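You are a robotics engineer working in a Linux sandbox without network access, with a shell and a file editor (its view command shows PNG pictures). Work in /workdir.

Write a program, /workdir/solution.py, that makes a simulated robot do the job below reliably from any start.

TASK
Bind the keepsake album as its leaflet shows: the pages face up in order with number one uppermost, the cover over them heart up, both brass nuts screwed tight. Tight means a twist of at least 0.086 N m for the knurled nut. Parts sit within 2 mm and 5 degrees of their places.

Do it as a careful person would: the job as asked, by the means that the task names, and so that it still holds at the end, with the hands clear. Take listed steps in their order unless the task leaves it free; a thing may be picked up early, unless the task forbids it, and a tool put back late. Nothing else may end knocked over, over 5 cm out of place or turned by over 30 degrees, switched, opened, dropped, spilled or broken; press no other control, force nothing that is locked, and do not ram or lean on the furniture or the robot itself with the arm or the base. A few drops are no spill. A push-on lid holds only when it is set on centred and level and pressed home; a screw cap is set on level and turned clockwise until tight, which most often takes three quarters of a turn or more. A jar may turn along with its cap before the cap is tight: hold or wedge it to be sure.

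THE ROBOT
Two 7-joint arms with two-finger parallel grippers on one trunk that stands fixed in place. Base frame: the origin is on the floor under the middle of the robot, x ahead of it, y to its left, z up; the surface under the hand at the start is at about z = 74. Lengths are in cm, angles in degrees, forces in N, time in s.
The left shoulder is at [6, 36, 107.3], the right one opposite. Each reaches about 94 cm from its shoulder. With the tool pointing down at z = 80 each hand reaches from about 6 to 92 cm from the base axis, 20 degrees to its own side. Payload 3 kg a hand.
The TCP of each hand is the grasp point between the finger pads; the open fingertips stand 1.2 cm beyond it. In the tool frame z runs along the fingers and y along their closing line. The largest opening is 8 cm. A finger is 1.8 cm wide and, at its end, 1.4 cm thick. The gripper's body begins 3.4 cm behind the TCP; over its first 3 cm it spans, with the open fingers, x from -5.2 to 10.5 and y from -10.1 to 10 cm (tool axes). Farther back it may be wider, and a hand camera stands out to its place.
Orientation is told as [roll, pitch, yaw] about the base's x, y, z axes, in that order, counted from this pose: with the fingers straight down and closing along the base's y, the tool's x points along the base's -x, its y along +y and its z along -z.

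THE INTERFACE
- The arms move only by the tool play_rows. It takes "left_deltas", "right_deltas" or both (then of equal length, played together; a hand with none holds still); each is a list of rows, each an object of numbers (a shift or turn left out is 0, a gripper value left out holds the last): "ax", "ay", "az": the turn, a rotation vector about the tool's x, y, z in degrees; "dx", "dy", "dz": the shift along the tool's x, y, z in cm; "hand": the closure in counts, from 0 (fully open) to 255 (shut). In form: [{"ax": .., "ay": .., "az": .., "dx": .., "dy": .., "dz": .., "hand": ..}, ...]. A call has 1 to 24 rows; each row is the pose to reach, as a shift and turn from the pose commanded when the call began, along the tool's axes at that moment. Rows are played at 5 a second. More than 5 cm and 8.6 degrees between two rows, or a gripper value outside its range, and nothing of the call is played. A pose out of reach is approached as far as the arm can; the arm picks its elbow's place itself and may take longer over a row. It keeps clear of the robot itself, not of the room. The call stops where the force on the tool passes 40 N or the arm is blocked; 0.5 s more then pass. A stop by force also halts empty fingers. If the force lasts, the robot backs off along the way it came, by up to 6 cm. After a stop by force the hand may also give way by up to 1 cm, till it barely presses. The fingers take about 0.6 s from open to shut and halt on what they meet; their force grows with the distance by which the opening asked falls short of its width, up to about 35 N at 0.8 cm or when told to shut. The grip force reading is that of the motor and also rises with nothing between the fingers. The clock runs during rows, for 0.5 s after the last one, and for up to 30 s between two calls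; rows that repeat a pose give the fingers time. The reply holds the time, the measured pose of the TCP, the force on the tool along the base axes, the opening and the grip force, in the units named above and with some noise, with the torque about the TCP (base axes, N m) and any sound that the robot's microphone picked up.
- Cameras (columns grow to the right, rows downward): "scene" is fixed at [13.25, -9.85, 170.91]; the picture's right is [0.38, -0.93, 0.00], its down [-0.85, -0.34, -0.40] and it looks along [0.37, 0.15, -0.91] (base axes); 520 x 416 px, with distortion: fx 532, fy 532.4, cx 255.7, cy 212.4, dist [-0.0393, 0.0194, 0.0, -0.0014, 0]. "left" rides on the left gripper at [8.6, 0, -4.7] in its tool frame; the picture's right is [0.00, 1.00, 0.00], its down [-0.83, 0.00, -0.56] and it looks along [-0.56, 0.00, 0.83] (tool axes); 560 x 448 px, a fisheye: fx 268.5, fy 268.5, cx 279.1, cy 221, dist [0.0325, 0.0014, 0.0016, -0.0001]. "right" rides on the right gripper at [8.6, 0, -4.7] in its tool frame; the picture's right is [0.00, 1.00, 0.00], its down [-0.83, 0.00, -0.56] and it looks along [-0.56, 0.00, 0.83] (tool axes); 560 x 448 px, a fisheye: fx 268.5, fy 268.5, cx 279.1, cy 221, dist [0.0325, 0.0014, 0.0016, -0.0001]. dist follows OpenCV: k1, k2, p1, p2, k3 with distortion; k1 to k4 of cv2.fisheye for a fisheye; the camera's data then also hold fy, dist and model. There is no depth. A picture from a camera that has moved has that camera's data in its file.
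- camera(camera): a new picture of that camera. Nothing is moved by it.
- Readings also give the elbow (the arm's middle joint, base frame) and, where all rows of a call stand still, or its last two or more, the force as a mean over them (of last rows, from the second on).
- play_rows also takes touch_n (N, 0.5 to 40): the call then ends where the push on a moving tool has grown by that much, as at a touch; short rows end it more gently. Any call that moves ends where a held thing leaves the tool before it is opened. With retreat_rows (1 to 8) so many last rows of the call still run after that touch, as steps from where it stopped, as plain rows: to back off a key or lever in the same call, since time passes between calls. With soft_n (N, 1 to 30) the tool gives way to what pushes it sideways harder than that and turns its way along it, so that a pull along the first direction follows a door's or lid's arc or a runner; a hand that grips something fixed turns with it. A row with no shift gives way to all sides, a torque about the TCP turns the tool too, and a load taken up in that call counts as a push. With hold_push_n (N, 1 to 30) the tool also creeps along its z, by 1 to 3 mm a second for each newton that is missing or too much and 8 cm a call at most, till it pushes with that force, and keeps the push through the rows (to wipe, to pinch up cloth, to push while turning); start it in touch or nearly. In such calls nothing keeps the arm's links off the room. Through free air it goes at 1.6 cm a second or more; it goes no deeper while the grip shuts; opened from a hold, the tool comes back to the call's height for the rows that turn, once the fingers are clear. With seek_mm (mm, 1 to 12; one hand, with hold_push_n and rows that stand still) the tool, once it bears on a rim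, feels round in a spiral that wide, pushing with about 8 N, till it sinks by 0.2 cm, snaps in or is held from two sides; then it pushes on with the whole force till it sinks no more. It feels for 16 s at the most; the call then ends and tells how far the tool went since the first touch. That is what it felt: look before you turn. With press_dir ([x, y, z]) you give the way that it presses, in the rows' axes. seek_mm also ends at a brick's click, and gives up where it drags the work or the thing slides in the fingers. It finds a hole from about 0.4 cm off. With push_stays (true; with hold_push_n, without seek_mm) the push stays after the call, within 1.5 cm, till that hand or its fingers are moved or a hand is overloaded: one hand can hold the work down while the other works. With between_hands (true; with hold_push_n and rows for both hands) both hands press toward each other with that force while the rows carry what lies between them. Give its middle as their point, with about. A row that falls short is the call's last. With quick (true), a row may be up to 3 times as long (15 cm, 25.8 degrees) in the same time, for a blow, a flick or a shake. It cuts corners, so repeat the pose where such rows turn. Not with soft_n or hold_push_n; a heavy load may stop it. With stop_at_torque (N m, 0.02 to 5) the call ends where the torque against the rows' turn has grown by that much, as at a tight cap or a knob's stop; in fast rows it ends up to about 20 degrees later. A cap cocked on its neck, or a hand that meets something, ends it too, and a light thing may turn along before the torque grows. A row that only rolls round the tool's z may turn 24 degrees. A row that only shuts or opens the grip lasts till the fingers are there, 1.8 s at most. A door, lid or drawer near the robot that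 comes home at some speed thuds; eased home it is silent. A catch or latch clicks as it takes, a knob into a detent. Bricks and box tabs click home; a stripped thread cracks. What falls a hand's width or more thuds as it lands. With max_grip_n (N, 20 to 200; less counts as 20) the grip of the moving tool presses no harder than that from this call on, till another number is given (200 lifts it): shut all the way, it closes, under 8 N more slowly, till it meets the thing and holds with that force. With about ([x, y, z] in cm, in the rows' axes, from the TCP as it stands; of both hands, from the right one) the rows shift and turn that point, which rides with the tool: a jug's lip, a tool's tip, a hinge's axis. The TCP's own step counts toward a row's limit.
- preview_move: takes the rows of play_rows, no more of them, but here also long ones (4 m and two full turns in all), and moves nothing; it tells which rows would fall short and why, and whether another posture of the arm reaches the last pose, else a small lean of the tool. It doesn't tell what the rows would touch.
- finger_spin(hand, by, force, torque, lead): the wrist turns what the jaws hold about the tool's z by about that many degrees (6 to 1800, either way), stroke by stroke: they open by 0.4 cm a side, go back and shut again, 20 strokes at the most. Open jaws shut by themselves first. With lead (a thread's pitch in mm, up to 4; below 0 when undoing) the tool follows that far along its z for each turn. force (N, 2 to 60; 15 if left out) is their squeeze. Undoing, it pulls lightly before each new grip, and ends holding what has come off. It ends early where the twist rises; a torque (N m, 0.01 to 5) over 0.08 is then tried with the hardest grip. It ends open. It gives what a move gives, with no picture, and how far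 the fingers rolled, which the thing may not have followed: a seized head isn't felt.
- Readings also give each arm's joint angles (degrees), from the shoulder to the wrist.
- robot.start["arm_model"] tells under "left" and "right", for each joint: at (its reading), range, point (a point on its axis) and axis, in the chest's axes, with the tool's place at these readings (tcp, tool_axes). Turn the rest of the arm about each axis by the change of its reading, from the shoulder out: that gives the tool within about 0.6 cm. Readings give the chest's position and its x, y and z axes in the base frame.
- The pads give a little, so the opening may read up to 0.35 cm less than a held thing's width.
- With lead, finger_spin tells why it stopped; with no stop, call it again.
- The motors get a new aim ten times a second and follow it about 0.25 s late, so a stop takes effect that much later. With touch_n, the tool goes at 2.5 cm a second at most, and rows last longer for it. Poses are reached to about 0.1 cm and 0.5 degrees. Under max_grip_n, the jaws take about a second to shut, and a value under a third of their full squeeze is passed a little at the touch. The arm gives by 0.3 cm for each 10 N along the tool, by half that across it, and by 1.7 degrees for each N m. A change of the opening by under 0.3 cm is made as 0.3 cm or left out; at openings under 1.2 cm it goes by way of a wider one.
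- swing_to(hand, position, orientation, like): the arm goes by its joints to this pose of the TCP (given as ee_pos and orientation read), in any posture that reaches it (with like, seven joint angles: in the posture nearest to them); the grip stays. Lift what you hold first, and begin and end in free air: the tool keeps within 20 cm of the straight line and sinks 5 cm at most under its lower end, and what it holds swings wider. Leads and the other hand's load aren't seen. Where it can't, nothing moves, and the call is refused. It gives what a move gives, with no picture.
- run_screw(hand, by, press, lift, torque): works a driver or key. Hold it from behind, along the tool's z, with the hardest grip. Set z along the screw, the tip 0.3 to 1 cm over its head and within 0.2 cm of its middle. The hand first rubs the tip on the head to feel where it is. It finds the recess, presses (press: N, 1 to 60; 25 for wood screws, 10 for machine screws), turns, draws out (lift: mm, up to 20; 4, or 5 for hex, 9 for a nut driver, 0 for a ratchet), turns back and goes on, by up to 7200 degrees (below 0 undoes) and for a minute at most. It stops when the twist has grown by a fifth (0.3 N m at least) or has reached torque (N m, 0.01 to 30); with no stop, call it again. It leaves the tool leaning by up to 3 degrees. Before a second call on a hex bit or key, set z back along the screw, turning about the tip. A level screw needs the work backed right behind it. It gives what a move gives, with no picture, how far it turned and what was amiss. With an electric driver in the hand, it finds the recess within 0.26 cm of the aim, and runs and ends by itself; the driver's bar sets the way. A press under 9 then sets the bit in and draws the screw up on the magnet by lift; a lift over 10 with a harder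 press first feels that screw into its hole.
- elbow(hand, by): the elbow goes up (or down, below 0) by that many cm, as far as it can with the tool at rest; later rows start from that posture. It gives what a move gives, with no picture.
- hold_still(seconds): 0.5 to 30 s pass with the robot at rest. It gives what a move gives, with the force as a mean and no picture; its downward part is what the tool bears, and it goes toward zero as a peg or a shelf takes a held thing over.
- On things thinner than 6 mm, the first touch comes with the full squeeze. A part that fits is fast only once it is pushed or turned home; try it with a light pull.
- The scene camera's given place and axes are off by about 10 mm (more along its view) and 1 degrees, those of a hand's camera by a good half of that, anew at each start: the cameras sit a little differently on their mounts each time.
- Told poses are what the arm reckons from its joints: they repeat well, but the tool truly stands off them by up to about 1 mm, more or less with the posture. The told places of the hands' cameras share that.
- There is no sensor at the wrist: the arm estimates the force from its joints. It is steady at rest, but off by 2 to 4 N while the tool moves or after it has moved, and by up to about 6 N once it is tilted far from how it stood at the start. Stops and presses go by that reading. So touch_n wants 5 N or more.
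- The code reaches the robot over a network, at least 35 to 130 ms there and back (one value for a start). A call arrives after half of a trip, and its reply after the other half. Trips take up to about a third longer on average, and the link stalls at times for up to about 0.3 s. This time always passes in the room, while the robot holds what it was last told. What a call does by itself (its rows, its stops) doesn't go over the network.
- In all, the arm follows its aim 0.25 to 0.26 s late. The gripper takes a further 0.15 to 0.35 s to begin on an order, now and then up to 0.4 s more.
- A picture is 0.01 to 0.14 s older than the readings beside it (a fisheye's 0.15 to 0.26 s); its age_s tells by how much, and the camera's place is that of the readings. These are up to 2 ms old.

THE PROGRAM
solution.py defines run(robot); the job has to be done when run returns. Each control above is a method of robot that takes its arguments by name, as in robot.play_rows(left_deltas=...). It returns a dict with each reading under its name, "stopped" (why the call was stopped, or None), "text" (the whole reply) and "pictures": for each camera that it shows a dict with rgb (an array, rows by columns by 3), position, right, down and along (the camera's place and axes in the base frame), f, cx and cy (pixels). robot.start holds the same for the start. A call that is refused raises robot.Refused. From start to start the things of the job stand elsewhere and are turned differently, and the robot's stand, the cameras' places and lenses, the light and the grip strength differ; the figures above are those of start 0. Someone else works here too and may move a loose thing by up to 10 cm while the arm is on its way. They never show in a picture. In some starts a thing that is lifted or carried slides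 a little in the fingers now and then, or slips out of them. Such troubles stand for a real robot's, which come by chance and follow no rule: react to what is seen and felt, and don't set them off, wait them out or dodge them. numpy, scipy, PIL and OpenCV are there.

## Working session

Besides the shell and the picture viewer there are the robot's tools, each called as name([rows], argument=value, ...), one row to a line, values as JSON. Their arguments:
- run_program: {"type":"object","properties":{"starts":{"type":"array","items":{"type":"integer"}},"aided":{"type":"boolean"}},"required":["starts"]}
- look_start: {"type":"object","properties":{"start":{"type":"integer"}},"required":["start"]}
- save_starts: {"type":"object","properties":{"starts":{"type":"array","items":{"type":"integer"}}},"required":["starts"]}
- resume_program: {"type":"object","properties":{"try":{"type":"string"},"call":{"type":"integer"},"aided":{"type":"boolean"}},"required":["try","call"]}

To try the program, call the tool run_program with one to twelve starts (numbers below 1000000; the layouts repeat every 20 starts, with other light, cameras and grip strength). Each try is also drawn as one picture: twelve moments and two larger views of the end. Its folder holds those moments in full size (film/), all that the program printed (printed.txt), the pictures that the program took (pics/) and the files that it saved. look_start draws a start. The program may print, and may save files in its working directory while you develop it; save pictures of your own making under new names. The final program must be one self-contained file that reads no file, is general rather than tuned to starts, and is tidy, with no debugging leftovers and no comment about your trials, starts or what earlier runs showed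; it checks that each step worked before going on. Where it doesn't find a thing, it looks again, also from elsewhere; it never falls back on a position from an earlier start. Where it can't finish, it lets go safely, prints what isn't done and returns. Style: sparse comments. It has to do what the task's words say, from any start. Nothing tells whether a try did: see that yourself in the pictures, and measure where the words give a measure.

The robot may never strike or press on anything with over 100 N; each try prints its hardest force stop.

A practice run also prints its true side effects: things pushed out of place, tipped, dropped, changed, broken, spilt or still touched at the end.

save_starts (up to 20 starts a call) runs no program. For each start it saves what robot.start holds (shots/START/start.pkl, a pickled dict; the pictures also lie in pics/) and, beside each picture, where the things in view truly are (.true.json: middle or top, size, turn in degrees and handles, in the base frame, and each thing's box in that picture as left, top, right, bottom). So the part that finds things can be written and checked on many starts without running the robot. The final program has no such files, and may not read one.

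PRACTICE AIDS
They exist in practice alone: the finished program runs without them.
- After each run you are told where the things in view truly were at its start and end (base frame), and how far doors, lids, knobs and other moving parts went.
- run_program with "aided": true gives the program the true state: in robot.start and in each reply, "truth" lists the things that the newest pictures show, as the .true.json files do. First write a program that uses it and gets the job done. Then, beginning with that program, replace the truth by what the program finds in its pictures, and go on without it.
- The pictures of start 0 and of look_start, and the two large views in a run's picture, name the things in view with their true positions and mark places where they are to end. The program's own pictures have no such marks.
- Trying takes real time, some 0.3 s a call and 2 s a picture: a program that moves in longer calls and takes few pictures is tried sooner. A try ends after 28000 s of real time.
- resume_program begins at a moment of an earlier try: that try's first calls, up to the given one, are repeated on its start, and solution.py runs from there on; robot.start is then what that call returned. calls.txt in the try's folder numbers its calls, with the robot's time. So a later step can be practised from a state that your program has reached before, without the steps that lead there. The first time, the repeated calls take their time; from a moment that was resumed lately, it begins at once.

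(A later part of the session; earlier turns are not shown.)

View /workdir/dev/m.png

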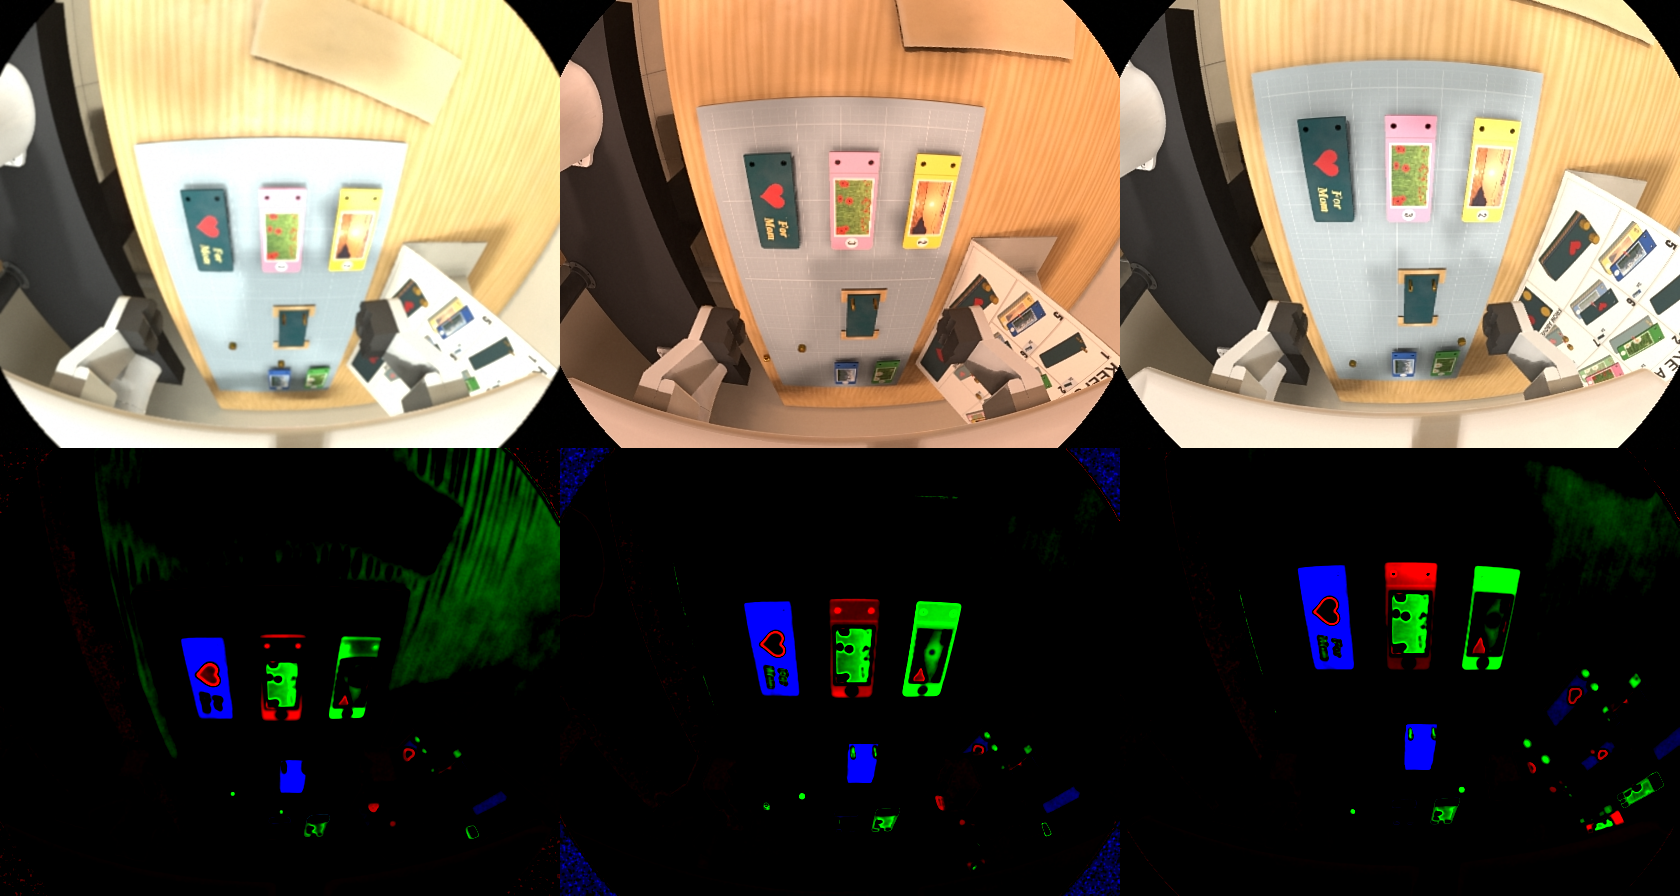

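```bash
cd /workdir && wc -l src/*.py dev/*.py && cat src/a_head.py src/b_vision.py
```

```text
   97 src/a_head.py
  474 src/b_vision.py
  170 src/c_arm.py
  594 src/d_job.py
   28 dev/cam0.py
   40 dev/e1.py
   33 dev/e2.py
   16 dev/lay.py
   41 dev/lib0.py
   15 dev/mont.py
   26 dev/off.py
   15 dev/reach.py
   20 dev/reach2.py
   11 dev/resume_head.py
   39 dev/t_cal.py
   26 dev/t_frame.py
   18 dev/t_survey.py
   56 dev/trace.py
   39 dev/wrap.py
 1758 total
"""Binds the keepsake album: four pages and the cover onto the posts, then both nuts.

Lengths are in cm and angles in degrees.
"""
from collections import namedtuple
from functools import cached_property
from itertools import product

import cv2
import numpy as np
from scipy.ndimage import gaussian_filter1d
from scipy.optimize import least_squares
from scipy.spatial.transform import Rotation

HANDS = ("left", "right")
UP = np.array([0.0, 0.0, 1.0])
FLIP = np.diag([1.0, -1.0, -1.0])

TABLE_GUESS = 74.0
MAT_THICK, RISER = 0.9, 1.0
HALF_LENGTH, HALF_WIDTH = 7.0, 2.8
HOLE_X, HOLE_Y, HOLE_R = 5.8, 1.9, 0.35
BACK_THICK, PAGE_THICK, COVER_THICK = 0.5, 0.32, 0.4
POST_R, POST_HEIGHT = 0.3, 2.3
NUT_R, NUT_HEIGHT, PITCH = 0.9, 1.3, 0.1
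TIP = 1.2
SWING_HEIGHT, CARRY_HEIGHT = 9.0, 5.2
GRIP_FORCE = 20
SEAT_TORQUE, FINAL_TORQUE = 0.12, 0.16


class Trouble(Exception):
    pass


def unit(v):
    return v / (np.linalg.norm(v, axis=-1, keepdims=True) + 1e-12)


def turn(vector):
    return Rotation.from_rotvec(vector, degrees=True).as_matrix()


def rotvec(matrix):
    return Rotation.from_matrix(matrix).as_rotvec(degrees=True)


def angle_between(a, b):
    return np.degrees(np.arccos(np.clip(unit(a) @ unit(b), -1, 1)))


def heading(v):
    return np.degrees(np.arctan2(v[1], v[0]))


def wrap(angle):
    return (angle + 180) % 360 - 180


def tool_axes(yaw, pitch=0.0, roll=0.0):
    return Rotation.from_euler("xyz", [roll, pitch, yaw], degrees=True).as_matrix() @ np.diag([-1.0, 1.0, -1.0])


class Pose(namedtuple("Pose", "R p")):
    def __call__(self, points):
        return np.asarray(points, float) @ self.R.T + self.p

    def __matmul__(self, other):
        return Pose(self.R @ other.R, self(other.p))

    def inverse(self):
        return Pose(self.R.T, -self.R.T @ self.p)

    def shifted(self, by):
        return Pose(self.R, self.p + by)

    def nudged(self, step):
        return Pose(self.R @ turn(step[3:]), self(step[:3]))

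    def at_height(self, z):
        return Pose(self.R, np.array([self.p[0], self.p[1], z]))

    @property
    def tilt(self):
        return angle_between(self.R[:, 2], UP)


def level_pose(x, y, z, yaw=0.0):
    return Pose(turn(UP * yaw), np.array([x, y, z], float))


def tool_pose(point, yaw, pitch=0.0):
    return Pose(tool_axes(yaw, pitch), np.array(point, float))


def yaw_of(tool):
    return wrap(heading(tool.R[:, 1]) - 90)


# ---------------------------------------------------------------- pictures

def told_pose(picture):
    axes = np.array([picture[k] for k in ("right", "down", "along")], float).T
    return Pose(Rotation.from_matrix(axes).as_matrix(), np.array(picture["position"], float))


class Mount:
    """A hand camera's told seat on the tool, and what is learned: its true offset and its colour cast."""

    def __init__(self, seat):
        self.seat = seat
        self.offset = np.zeros(6)
        self.cast = np.zeros(2, np.float32)


class View:
    def __init__(self, picture, mount, opening):
        self.mount, self.opening = mount, opening
        self.rgb = np.asarray(picture["rgb"], np.float32)
        self.told = told_pose(picture)
        self.tool = self.told @ mount.seat.inverse()
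        self.focal = np.array([picture["f"], picture.get("fy", picture["f"])])
        self.centre = np.array([picture["cx"], picture["cy"]])
        self.dist = picture["dist"]
        logs = np.log(cv2.GaussianBlur(self.rgb, (0, 0), 0.7) + 8)
        self.tint = logs[..., [0, 2]] - logs[..., [1]]
        self.light = logs.mean(-1)

    @property
    def camera(self):
        return self.told.nudged(self.mount.offset)

    @property
    def colour(self):
        return self.tint - self.mount.cast

    @cached_property
    def brass(self):
        """Brass by its colour, with the glints on it."""
        bright = self.rgb[..., :2] > np.maximum(0.8 * self.rgb[..., :2].max((0, 1)), 170)
        around = cv2.resize(cv2.medianBlur(np.uint8(self.light[::4, ::4] * 40), 31), self.light.shape[::-1]) / 40
        brass = is_brass(self.colour)
        count, parts = cv2.connectedComponents(np.uint8(bright.all(-1) & (self.light > around + 0.25)))
        beside = cv2.dilate(brass, np.ones((5, 5))) > 0.5
        glint = np.bincount(parts[beside], minlength=count) > 0.08 * np.bincount(parts.ravel())
        glint[0] = False
        return np.maximum(brass, glint[parts])

    def project(self, points):
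        c = self.camera.inverse()(points)
        r = np.hypot(c[..., 0], c[..., 1]) + 1e-9
        t = np.arctan2(r, c[..., 2])
        t = t * np.polyval([*self.dist[3::-1], 1], t * t)
        return self.centre + self.focal * c[..., :2] * (t / r)[..., None]

    def ray(self, uv):
        flat = (uv - self.centre) / self.focal
        r = t = np.linalg.norm(flat)
        for _ in range(5):
            t = r / np.polyval([*self.dist[3::-1], 1], t * t)
        return self.camera.R @ np.append(unit(flat) * np.sin(t), np.cos(t))

    def sees(self, points):
        """Which points lie in the picture and not behind the gripper."""
        uv = self.project(points)
        size = np.array(self.rgb.shape[1::-1])
        inside = ((uv > 3) & (uv < size - 4)).all(-1) & (np.linalg.norm(uv - size / 2, axis=-1) < 0.505 * size[0])
        back = self.tool.inverse()
        eye, q = back(self.camera.p), back(points)
        along = eye[0] / np.maximum(eye[0] - q[..., 0], 1e-3)
        y, z = np.moveaxis(eye[1:] + (q[..., 1:] - eye[1:]) * along[..., None], -1, 0)
        side = np.abs(y) - self.opening / 2
        finger = (z < 2.1) & (side > -0.15) & (side < 2.2 + np.clip(1.2 - z, 0, 2)) & (along < 1.15)
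        return inside & ~finger & (z > -2.2)

    def sample(self, image, uv):
        uv = uv.astype(np.float32)
        return cv2.remap(image, uv[..., 0], uv[..., 1], cv2.INTER_LINEAR, borderMode=cv2.BORDER_REPLICATE)


def ramp(value, zero, one):
    return np.clip((value - zero) / (one - zero), 0, 1)


# Colours are log(R/G) and log(B/G), counted from those of the mat.

def is_brass(c):
    return ramp(c[..., 1], -0.55, -0.9) * ramp(c[..., 0], -0.05, 0.1) * ramp(c[..., 0], 0.95, 0.75)


def off_mat(c):
    return np.hypot(c[..., 0] / 0.18, c[..., 1] / 0.2) > 1.35


def is_green(c):
    return ramp(c[..., 0], -0.15, -0.35) * ramp(c[..., 1], -0.15, -0.4)


def is_pink(c):
    return ramp(c[..., 0], 0.12, 0.3) * ramp(c[..., 1], -0.15, 0.0) * ramp(c[..., 0], 0.95, 0.75)


def is_yellow(c):
    return ramp(c[..., 0] * 0.8 + c[..., 1], -0.25, -0.45) * ramp(c[..., 0], -0.2, -0.05) * ramp(c[..., 0], 0.5, 0.35)


def is_blue(c):
    return ramp(c[..., 1], 0.15, 0.33) * ramp(c[..., 0], 0.0, -0.12)


def is_teal(c):
    return ramp(c[..., 0], -0.1, -0.25) * ramp(np.abs(c[..., 1] - 0.03), 0.27, 0.14)


class Chart:
    """A level grid over the table, onto which pictures are laid."""

    def __init__(self, centre, half, z, scale):
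        self.scale = scale
        self.corner = np.array(centre[:2], float) - half
        nx, ny = (np.broadcast_to(half, 2) * 2 * scale).astype(int)
        x, y = np.meshgrid(np.arange(nx) / scale, np.arange(ny) / scale)
        self.points = np.stack([x + self.corner[0], y + self.corner[1], np.full(x.shape, z)], -1)

    def lay(self, view):
        """The view's colours on the grid, and where they count."""
        steep = unit(view.camera.p - self.points)[..., 2] > 0.45
        return view.sample(view.colour, view.project(self.points)), view.sees(self.points) & steep

    def cells(self, points):
        return (np.asarray(points)[..., :2] - self.corner) * self.scale

    def read(self, image, points):
        x, y = np.moveaxis(np.round(self.cells(points)).astype(int), -1, 0)
        return image[np.clip(y, 0, image.shape[0] - 1), np.clip(x, 0, image.shape[1] - 1)]


def learn_cast(view, chart):
    """The mat is the commonest smooth, bright, bluish-grey colour on the table."""
    uv = view.project(chart.points)
    tint, light = view.sample(view.tint, uv), view.sample(view.light, uv)
    good = chart.lay(view)[1] & (light > 4.2) & (light < 5.45)
    tint = tint[good]
    warmth = tint[:, 0] - tint[:, 1]
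    tint = tint[warmth < np.percentile(warmth, 90) - 0.35] if np.ptp(np.percentile(warmth, [30, 90])) > 0.4 else tint
    cast = np.median(tint, 0)
    for _ in range(4):
        cast = np.median(tint[np.linalg.norm(tint - cast, axis=1) < 0.1], 0)
    view.mount.cast = cast.astype(np.float32)


# ---------------------------------------------------------------- shapes

def ring(radius, z, count=48):
    a = np.linspace(0, 2 * np.pi, count, endpoint=False)
    return np.stack([radius * np.cos(a), radius * np.sin(a), np.full(count, z)], -1)


def rectangle(x0, x1, half, corner):
    """Points on a rectangle's sides, short of the corners, and their outward directions."""
    long, short = np.arange(x0 + corner, x1 - corner, 0.3), np.linspace(corner - half, half - corner, 22)
    points, out = [], []
    for s, end in ((1, x1), (-1, x0)):
        points += [[x, s * half, 0] for x in long] + [[end, y, 0] for y in short]
        out += [[0, s, 0]] * len(long) + [[s, 0, 0]] * len(short)
    return np.array(points, float), np.array(out, float)


def silhouette(cloud, eye, count):
    """Evenly spaced points on the outline of a convex cloud, and their outward directions."""
    along = unit(cloud.mean(0) - eye)
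    a = unit(np.cross(along, [0.6, 0.8, 0.01]))
    plane = np.array([a, np.cross(along, a)])
    flat = (cloud - eye) @ plane.T / ((cloud - eye) @ along)[:, None]
    order = cv2.convexHull(np.float32(flat * 100), returnPoints=False).ravel()
    order = np.append(order, order[0])
    run = np.append(0, np.cumsum(np.linalg.norm(np.diff(flat[order], axis=0), axis=1)))
    at = np.linspace(0, run[-1], count, endpoint=False)
    points = np.stack([np.interp(at, run, cloud[order, k]) for k in range(3)], -1)
    tangent = np.roll(points, -1, 0) - np.roll(points, 1, 0)
    out = unit(np.cross(tangent, points - eye))
    return points, out * np.sign((out * (points - cloud.mean(0))).sum(-1))[:, None], unit(tangent)


class Sheet:
    """A page or cover. Origin in the middle of its face, x toward the holes."""
    trust = 0.0

    def __init__(self, name, matches, thick, kind="page"):
        self.name, self.matches, self.thick, self.kind = name, matches, thick, kind

    def shows(self, view):
        return self.matches(view.colour)

    def outline(self, eye):
        points, out = rectangle(-HALF_LENGTH, HALF_LENGTH, HALF_WIDTH, 0.55)
        if self.kind == "back":
            return points, out, np.cross(out, UP)
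        # Where the side shows, its lower edge is the outline; a sliver of side blurs the edge.
        sight = eye - points
        side = (sight * out).sum(-1) * self.thick / (sight ** 2).sum(-1)
        points[side > 0, 2] = -self.thick
        if self.kind == "page":
            clear = (side < 0.001) | (side > 0.013)
            frame, away = rectangle(-4.8, 3.8, 2.4, 0.3)
            points, out = np.vstack([points[clear], frame + 0.02 * UP]), np.vstack([out[clear], -away])
        for s in (1, -1):
            inward = -ring(1, 0, 24)
            rim = [HOLE_X, s * HOLE_Y, 0] - HOLE_R * inward
            near = (unit((eye - rim) * [1, 1, 0]) * inward).sum(-1) < -0.3
            points, out = np.vstack([points, rim[near]]), np.vstack([out, inward[near]])
        return points, out, np.cross(out, UP)

    def pattern(self, x, y):
        """Masks over the face: its own colour, other colours, and the heart's place."""
        def box(x0, x1, half):
            return (x > x0) & (x < x1) & (np.abs(y) < half)
        face, round_it = box(-6.8, 6.8, 2.65), box(-8.2, 8.2, 4.0) & ~box(-7.2, 7.2, 3.0)
        heart = np.hypot(x - 1.7, y) < 1.0
        if self.kind == "page":
            frame, disc = box(-5.0, 3.8, 2.4), np.hypot(x + 5.95, y) < 0.8
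            return face & ~frame & ~disc, [round_it, disc | (frame & ~box(-4.7, 3.5, 2.1))], heart
        return face & (np.hypot(x - 1.7, y) > 1.8), [round_it], heart


class Brass:
    def shows(self, view):
        return view.brass


class Posts(Brass):
    """The upper ends of the posts on the given sides, in the frame of the back cover."""
    trust = 0.25

    def __init__(self, sides):
        self.tips = np.array([[HOLE_X, s * HOLE_Y, POST_HEIGHT] for s in sides])

    def outline(self, eye):
        end = np.vstack([ring(POST_R, -0.6), ring(POST_R, -0.16), ring(0.18, 0)])
        points, out, tangent = (np.vstack(p) for p in zip(*[silhouette(end + tip, eye, 48) for tip in self.tips]))
        keep = points[:, 2] > POST_HEIGHT - 0.58
        return points[keep], out[keep], tangent[keep]


class Nut(Brass):
    """Origin in the middle, z along the thread. The side mirrors what it stands on, so its foot can be left out."""
    trust = 0.05
    cloud = np.vstack([ring(NUT_R - inset, s * (NUT_HEIGHT / 2 - drop))
                       for s in (1, -1) for inset, drop in ((0.02, 0.1), (0.1, 0))])

    def __init__(self, lowest):
        self.lowest = lowest

    def outline(self, eye):
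        points, out, tangent = silhouette(self.cloud, eye, 64)
        keep = points[:, 2] > self.lowest
        return points[keep], out[keep], tangent[keep]


SHEETS = [Sheet("page four", is_green, PAGE_THICK), Sheet("page three", is_pink, PAGE_THICK),
          Sheet("page two", is_yellow, PAGE_THICK), Sheet("page one", is_blue, PAGE_THICK),
          Sheet("the cover", is_teal, COVER_THICK, "cover")]
BACK = Sheet("the back cover", is_teal, BACK_THICK, "back")
POSTS, NUT, NUT_TOP = Posts((1, -1)), Nut(-NUT_HEIGHT), Nut(-0.3)


def search_sheet(sheet, view, chart, yaws):
    """The best level pose of a sheet on the chart, and its score (1 is a full match)."""
    colour, seen = chart.lay(view)
    own = np.float32((sheet.matches(colour) - 0.5) * seen)
    red = np.float32(ramp(colour[..., 0], 0.6, 0.9) * ramp(colour[..., 1], -0.4, -0.2) * seen)
    reach = int(9.2 * chart.scale)
    gx, gy = np.meshgrid(*[np.arange(-reach, reach + 1) / chart.scale] * 2)

    def mean(image, weights):
        return cv2.filter2D(image, -1, np.float32(weights), borderType=cv2.BORDER_CONSTANT)

    best = (-9, None)
    for yaw in yaws:
        c, s = np.cos(np.radians(yaw)), np.sin(np.radians(yaw))
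        face, others, heart = sheet.pattern(c * gx + s * gy, c * gy - s * gx)
        score = mean(own, face / face.sum() - sum(m / m.sum() for m in others) / len(others))
        if sheet.kind == "cover":
            score += 0.5 * (mean(red, heart / heart.sum()) - 1)
        elif sheet.kind == "back":
            score -= 3 * mean(red, (face | heart) / heart.sum())
        at = np.unravel_index(score.argmax(), score.shape)
        if score[at] > best[0]:
            best = (score[at], level_pose(*chart.points[at], yaw))
    return best


# ---------------------------------------------------------------- fitting outlines

Fit = namedtuple("Fit", "pose share")


def edge_profiles(shape, pose, view, reach):
    """How much of an edge there is along each outline point's normal, in half pixels."""
    points, out, tangent = shape.outline(pose.inverse()(view.camera.p))
    keep = view.sees(pose(points))
    if keep.sum() < 8:
        return None
    points, out, tangent = points[keep], out[keep], tangent[keep]
    uv = view.project(pose(points))
    along = unit(view.project(pose(points + 0.01 * tangent)) - uv)
    normal = along[:, ::-1] * [1, -1]
    normal *= np.sign((normal * (view.project(pose(points + 0.01 * out)) - uv)).sum(-1))[:, None]
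    steps = np.arange(-2 * reach - 6, 2 * reach + 7) / 2
    line = uv[:, None] + steps[None, :, None] * normal[:, None]
    rgb, own = (np.mean([view.sample(image, line + k * along[:, None]) for k in (-1, 0, 1)], 0)
                for image in (view.rgb, shape.shows(view)))
    slope = np.linalg.norm(gaussian_filter1d(rgb, 1.4, axis=1, order=1), axis=-1)
    n = len(steps)
    step = sum(own[:, 6 - k:n - 6 - k] - own[:, 6 + k:n - 6 + k] for k in range(3, 7)) / 4
    contrast = slope[:, 6:-6] / (rgb[:, 6:-6].mean(-1) + 25)
    return points, uv, normal, slope, contrast * (np.clip(step, 0, 1) + shape.trust)


def find_edges(shape, pose, view, reach):
    found = edge_profiles(shape, pose, view, reach)
    if found is None:
        return None
    points, uv, normal, slope, score = found
    rows = np.arange(len(points))
    k = score.argmax(1)
    weight = ramp(score[rows, k], 0.003, 0.02)
    k = k + 6
    k = k - 2 + np.stack([slope[rows, k + d] for d in range(-2, 3)], -1).argmax(1)
    a, b, c = (slope[rows, k + d] for d in (-1, 0, 1))
    part = np.clip(0.5 * (c - a) / np.maximum(2 * b - a - c, 1e-6), -1, 1)
    return points, uv + normal * ((k + part - 6) / 2 - reach)[:, None], normal, weight


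def fit(shape, start, views, spread, reaches=(8, 5, 3, 2), mount=None):
    """Moves the shape (and the camera's seat, if given) till its outline lies on the views' edges.

    spread is the doubt about start, along and about the shape's own axes.
    """
    doubt = np.array([*spread, *([1.0] * 3 + [1.5] * 3 if mount else [])], float)
    x = np.append(np.zeros(6), mount.offset if mount else [])
    share = 0.0

    def misses(x, edges):
        if mount:
            mount.offset = x[6:]
        pose = start.nudged(x[:6])
        return np.concatenate([((v.project(pose(p)) - uv) * n).sum(-1) for v, (p, uv, n, _) in edges])

    for reach in reaches:
        edges = [(v, find_edges(shape, start.nudged(x[:6]), v, reach)) for v in views]
        edges = [e for e in edges if e[1] is not None]
        if not edges:
            return Fit(start, 0.0)
        weight = np.concatenate([e[3] for _, e in edges])
        for scale in (max(reach / 2, 0.8), max(reach / 4, 0.5), max(reach / 6, 0.5)):
            miss = misses(x, edges)
            slopes = np.stack([(misses(x + 1e-4 * d, edges) - miss) / 1e-4 for d in np.eye(len(x))], -1)
            w = weight / (1 + (miss / scale) ** 2)
            x = x - np.linalg.solve(slopes.T @ (slopes * w[:, None]) + np.diag(doubt ** -2), slopes.T @ (w * miss) + x / doubt ** 2)
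        share = float(np.mean((weight > 0.3) & (np.abs(misses(x, edges)) < 1.0)))
    return Fit(start.nudged(x[:6]), share)


def find_sheet(sheet, view, near, reach, yaws):
    """Searches one view around a pose, then fits the outline."""
    score, pose = search_sheet(sheet, view, Chart(near.p, reach + 7, near.p[2], 4), heading(near.R[:, 0]) + yaws)
    return fit(sheet, pose, [view], (1, 1, 1, 3, 3, 5), (10, 8, 5, 3, 2)) if score > 0.3 else Fit(pose, 0.0)


def calibrate(sheet, near, views):
    """Learns the camera's seat from views of one sheet at rest. Gives the sheet's fit."""
    mount = views[0].mount
    mount.offset = np.zeros(6)
    found = [(v, find_sheet(sheet, v, near, 4, np.arange(-9, 10, 3))) for v in views]
    found = [(v, v.told.inverse() @ f.pose) for v, f in found if f.share > 0.5]
    if len(found) < len(views) - 1:
        return Fit(near, 0.0)
    corners = [[x, y, 0] for x in (-6, 6) for y in (-2, 2)]

    def misses(x):
        return np.ravel([(v.told.nudged(x[6:]) @ seen)(corners) - near.nudged(x[:6])(corners) for v, seen in found])

    x = least_squares(misses, np.zeros(12), loss="soft_l1", f_scale=0.1).x
    mount.offset = x[6:]
    pose = fit(sheet, near.nudged(x[:6]), views, (1, 1, 1, 3, 3, 5), (5, 3, 2, 2), mount).pose
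    return Fit(pose, sorted(fit(sheet, pose, [v], [1e-3] * 6, (2,)).share for v in views)[0])


# ---------------------------------------------------------------- nuts in pictures

def brass_blobs(view, z):
    """The convex outlines of brass patches of about a nut's size, and their places at height z."""
    mask = cv2.morphologyEx(np.uint8(view.brass > 0.4), cv2.MORPH_CLOSE, np.ones((3, 3)))
    blobs = []
    for contour in cv2.findContours(mask, cv2.RETR_EXTERNAL, cv2.CHAIN_APPROX_NONE)[0]:
        hull = cv2.convexHull(contour)
        m = cv2.moments(hull)
        if m["m00"] < 12:
            continue
        ray = view.ray(np.array([m["m10"], m["m01"]]) / m["m00"])
        if ray[2] > -0.4:
            continue
        distance = (z - view.camera.p[2]) / ray[2]
        scale = distance / view.focal[0]
        sides = (np.array(cv2.minAreaRect(hull)[1]) + 1) * scale
        place = view.camera.p + distance * ray
        if sides.min() > 0.6 and 1.2 < sides.max() < 3.3 and view.sees(place):
            blobs.append((place, hull))
    return blobs


def overlap(pose, view, hull):
    outline = cv2.convexHull(np.float32(view.project(pose(Nut.cloud))))
    hull = np.float32(hull)
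    common = cv2.intersectConvexConvex(outline, hull)[0]
    return common / (cv2.contourArea(outline) + cv2.contourArea(hull) - common)


def knurling(lying, view):
    """How plainly grooves run along the upper side of a nut that is taken to lie."""
    x, z = np.meshgrid(np.radians(np.arange(-35, 36, 2.0)), np.arange(-0.45, 0.46, 0.03))
    x = x + np.arctan2(*lying.inverse()(view.camera.p)[1::-1])
    light = view.sample(view.light, view.project(lying(np.stack([NUT_R * np.cos(x), NUT_R * np.sin(x), z], -1))))
    along, across = np.gradient(light - cv2.GaussianBlur(light, (0, 0), 3))
    return np.median(np.abs(across)) - np.median(np.abs(along))


def measure_nut(views, near):
    """Fits a standing or a lying nut to views from several places. Its z points up or to either end."""
    hulls, across, places = [], [], []
    for view in views:
        blobs = [b for b in brass_blobs(view, near[2]) if np.linalg.norm(b[0] - near) < 2.2]
        if not blobs:
            return None
        place, hull = min(blobs, key=lambda b: np.linalg.norm(b[0] - near))
        ray = unit(place - view.camera.p)
        hulls.append(hull)
        across.append(np.eye(3) - np.outer(ray, ray))
        places.append(across[-1] @ place)
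    middle = np.linalg.solve(sum(across) + 0.01 * np.eye(3), sum(places) + 0.01 * near)

    def match(pose):
        return np.mean([overlap(pose, view, hull) for view, hull in zip(views, hulls)])

    lying = max((Pose(turn(UP * a) @ turn([0, 90, 0]), middle) for a in range(0, 180, 10)), key=match)
    lying = fit(NUT, lying, views, (0.3, 0.3, 0.3, 8, 3, 0.01), (7, 4, 3, 2))
    standing = fit(NUT_TOP, Pose(np.eye(3), middle), views, (0.3, 0.3, 0.3, 0.3, 0.3, 0.01), (7, 4, 3, 2))
    grooves = np.median([knurling(lying.pose, view) for view in views])
    evidence = match(lying.pose) - match(standing.pose) + 0.3 * (lying.share - standing.share) + 20 * (grooves - 0.007)
    best = lying if evidence > 0 else standing
    return best.pose if match(best.pose) > 0.55 and best.share > 0.4 else None


def hole_contrast(pose, view):
    """How much darker than its rim the middle of the end that faces the camera is."""
    end = np.sign(pose.inverse()(view.camera.p)[2]) * NUT_HEIGHT / 2
    rings = pose(np.array([ring(r, end, 24) for r in (0.05, 0.13, 0.21, 0.44, 0.52, 0.6)]))
    light = view.sample(view.light, view.project(rings))
    inside, outside = light[:3].mean(0), light[3:].mean(0)
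    expected = outside.mean() + (outside - np.roll(outside, 12)) / 8
    return np.sort(expected - inside)[-10:].mean()


def closed_end(pose, views):
    """The direction of the nut's closed end, from the views that face one of its ends best."""
    axis = pose.R[:, 2]
    facing = np.array([axis @ unit(view.camera.p - pose.p) for view in views])
    useful = np.flatnonzero(np.abs(facing) > 0.6 * np.abs(facing).max())
    votes = [facing[k] * np.clip(0.22 - hole_contrast(pose, views[k]), -0.3, 0.3) for k in useful]
    return axis if sum(votes) > 0 else -axis
```

```bash
cd /workdir && cat src/c_arm.py
```

```text
# ---------------------------------------------------------------- arms

class Arm:
    def __init__(self, robot, side, readings):
        self.robot, self.side, self.readings = robot, side, readings
        self.sign = 1 if side == "left" else -1
        self.model = {k: np.array(v, float) for k, v in robot.start["arm_model"][side].items()}
        self.chest = Pose(np.array(readings["chest axes"]).T, np.array(readings["chest position"]))
        self.shoulder = self.chest(self.model["point"][0])
        self.mount = Mount(self.tool.inverse() @ told_pose(robot.start["pictures"][side]))
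        self.mat = TABLE_GUESS + MAT_THICK
        self.aim = self.tool
        self.taken = None
        self.calibrated = self.parked = False

    def read(self, name):
        return np.array(self.readings[f"{self.side}_{name}"], float)

    @property
    def tool(self):
        roll, pitch, yaw = self.read("orientation")
        return Pose(tool_axes(yaw, pitch, roll), self.read("ee_pos"))

    @property
    def opening(self):
        return float(self.read("width"))

    def call(self, control, **arguments):
        reply = getattr(self.robot, control)(**arguments)
        self.readings.update(reply)
        return reply

    def look(self):
        self.call("hold_still", seconds=0.5)
        return View(self.robot.camera(camera=self.side)["pictures"][self.side], self.mount, self.opening)

    def forward(self, joints):
        m, pose = self.model, self.chest
        for R, point in zip(turn(m["axis"] * (joints - m["at"])[:, None]), m["point"]):
            pose = pose @ Pose(R, point - R @ point)
        return pose @ Pose(m["tool_axes"].T, m["tcp"])

    def posture(self, pose):
        """Joint angles for a pose with the elbow as upright as may be, or None."""
        low, high = self.model["range"].T + np.array([[4], [-4]])
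        bearing = -self.sign * heading(pose.p - self.shoulder)
        wrist = wrap(bearing + self.sign * yaw_of(pose) + 45) - 45
        rest = np.array([bearing, 25, 0, 125, 0, 35, wrist])

        def miss(joints):
            off = pose.inverse() @ self.forward(joints)
            return np.concatenate([off.p * 3, rotvec(off.R), (joints - rest) * [0.02, 0, 0.03, 0, 0.02, 0, 0]])

        for swivel in (0, 25, -25):
            start = np.clip(rest + swivel * np.array([1, 0, -1, 0, 1, 0, 0]), low + 1, high - 1)
            found = least_squares(miss, start, bounds=(low, high), xtol=1e-4, ftol=1e-4, max_nfev=40)
            if np.abs(found.fun[:6]).max() < 0.3:
                return found.x
        return None

    def reaches(self, *poses):
        return all(self.posture(pose) is not None for pose in poses)

    def play(self, poses, **options):
        """Plays the poses and rests at the last. True unless something stopped the arm."""
        poses = [*poses, poses[-1]]
        self.parked = False
        for k in range(0, len(poses), 24):
            part = poses[k:k + 24]
            steps = [self.aim.inverse() @ pose for pose in part]
            rows = [dict(zip(("dx", "dy", "dz", "ax", "ay", "az"), map(float, [*s.p, *rotvec(s.R)]))) for s in steps]
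            reply = self.call("play_rows", **{f"{self.side}_deltas": rows}, **options)
            if reply["stopped"] or "out of reach" in reply["text"]:
                self.aim = self.tool
                return False
            self.aim = part[-1]
        return True

    def glide(self, *poses, step=3.5, **options):
        """Straight lines through the poses."""
        path = [self.aim]
        for end in poses:
            start = path[-1]
            shift, spin = end.p - start.p, rotvec(start.R.T @ end.R)
            count = int(max(1, np.ceil(np.linalg.norm(shift) / step), np.ceil(np.linalg.norm(spin) / 7.5)))
            path += [Pose(start.R @ turn(spin * f), start.p + shift * f) for f in np.arange(1, count + 1) / count]
        return self.play(path[1:], **options)

    def lower(self, pose, step=0.15):
        """Feels its way down to a pose and gives how far short of it a firm touch came."""
        for _ in range(4):
            before = self.tool.p[2]
            if self.glide(pose, step=step, touch_n=7):
                return 0.0
            if before - self.tool.p[2] < 0.12:
                break
        return float(self.tool.p[2] - pose.p[2])

    def rise(self, height):
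        """Straight up, till the TCP is at least that far over the mat."""
        if self.aim.p[2] < self.mat + height:
            self.glide(self.aim.at_height(self.mat + height), step=1.5)

    def swing(self, pose):
        joints = self.posture(pose)
        if joints is None:
            return False
        angles = Rotation.from_matrix(pose.R @ tool_axes(0)).as_euler("xyz", degrees=True)
        try:
            reply = self.call("swing_to", hand=self.side, position=pose.p.tolist(),
                              orientation=angles.tolist(), like=joints.tolist())
        except self.robot.Refused:
            return False
        self.parked = False
        self.aim = self.tool if reply["stopped"] else pose
        return not reply["stopped"]

    def move(self, pose):
        """Near poses in a line, far ones by the joints, well over the table."""
        if np.linalg.norm(pose.p - self.aim.p) < 14 and np.linalg.norm(rotvec(self.aim.R.T @ pose.R)) < 32:
            return self.glide(pose)
        self.rise(SWING_HEIGHT)
        over = pose.at_height(max(pose.p[2], self.mat + SWING_HEIGHT))
        return self.swing(over) and (over.p[2] == pose.p[2] or self.glide(pose))

    def carry(self, pose, height):
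        """Takes a held thing low over the table to above a pose."""
        over = pose.at_height(max(pose.p[2], self.mat + height))
        joints = self.posture(over)
        if joints is None:
            return False
        self.rise(height)
        if abs(joints[6] - self.read("joint angles")[6]) > 150:
            return self.move(over)
        return self.glide(over, step=2.5)

    def park(self):
        if not self.parked:
            self.rise(SWING_HEIGHT)
            self.parked = self.swing(tool_pose(self.shoulder + [34, 0, 20], 0))

    def grip(self, opening):
        row = {"hand": float(np.clip(255 * (1 - opening / 8), 0, 255))}
        self.call("play_rows", **{f"{self.side}_deltas": [row] * 2}, max_grip_n=GRIP_FORCE)
        self.taken = None

    def holds(self, width):
        return abs(self.opening - width + 0.08) < 0.3

    def take(self, width):
        self.grip(0)
        self.taken = self.aim
        return self.holds(width)

    def put_back(self):
        """Sets what is still held down where it was taken, and lets go."""
        if self.taken is None:
            return
        if self.opening > 0.8 and self.carry(self.taken, CARRY_HEIGHT):
            self.glide(self.taken.shifted(UP * 1.2), step=1.5)
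            self.lower(self.taken)
        self.grip(min(self.opening + 1.6, 8))

    def spin(self, by, torque):
        """Turns a nut with the fingers. True if the twist rose to the torque."""
        reply = self.call("finger_spin", hand=self.side, by=by, lead=float(np.copysign(10 * PITCH, by)), torque=torque, force=15)
        self.aim = self.tool
        return "twist" in (reply["stopped"] or "")
```

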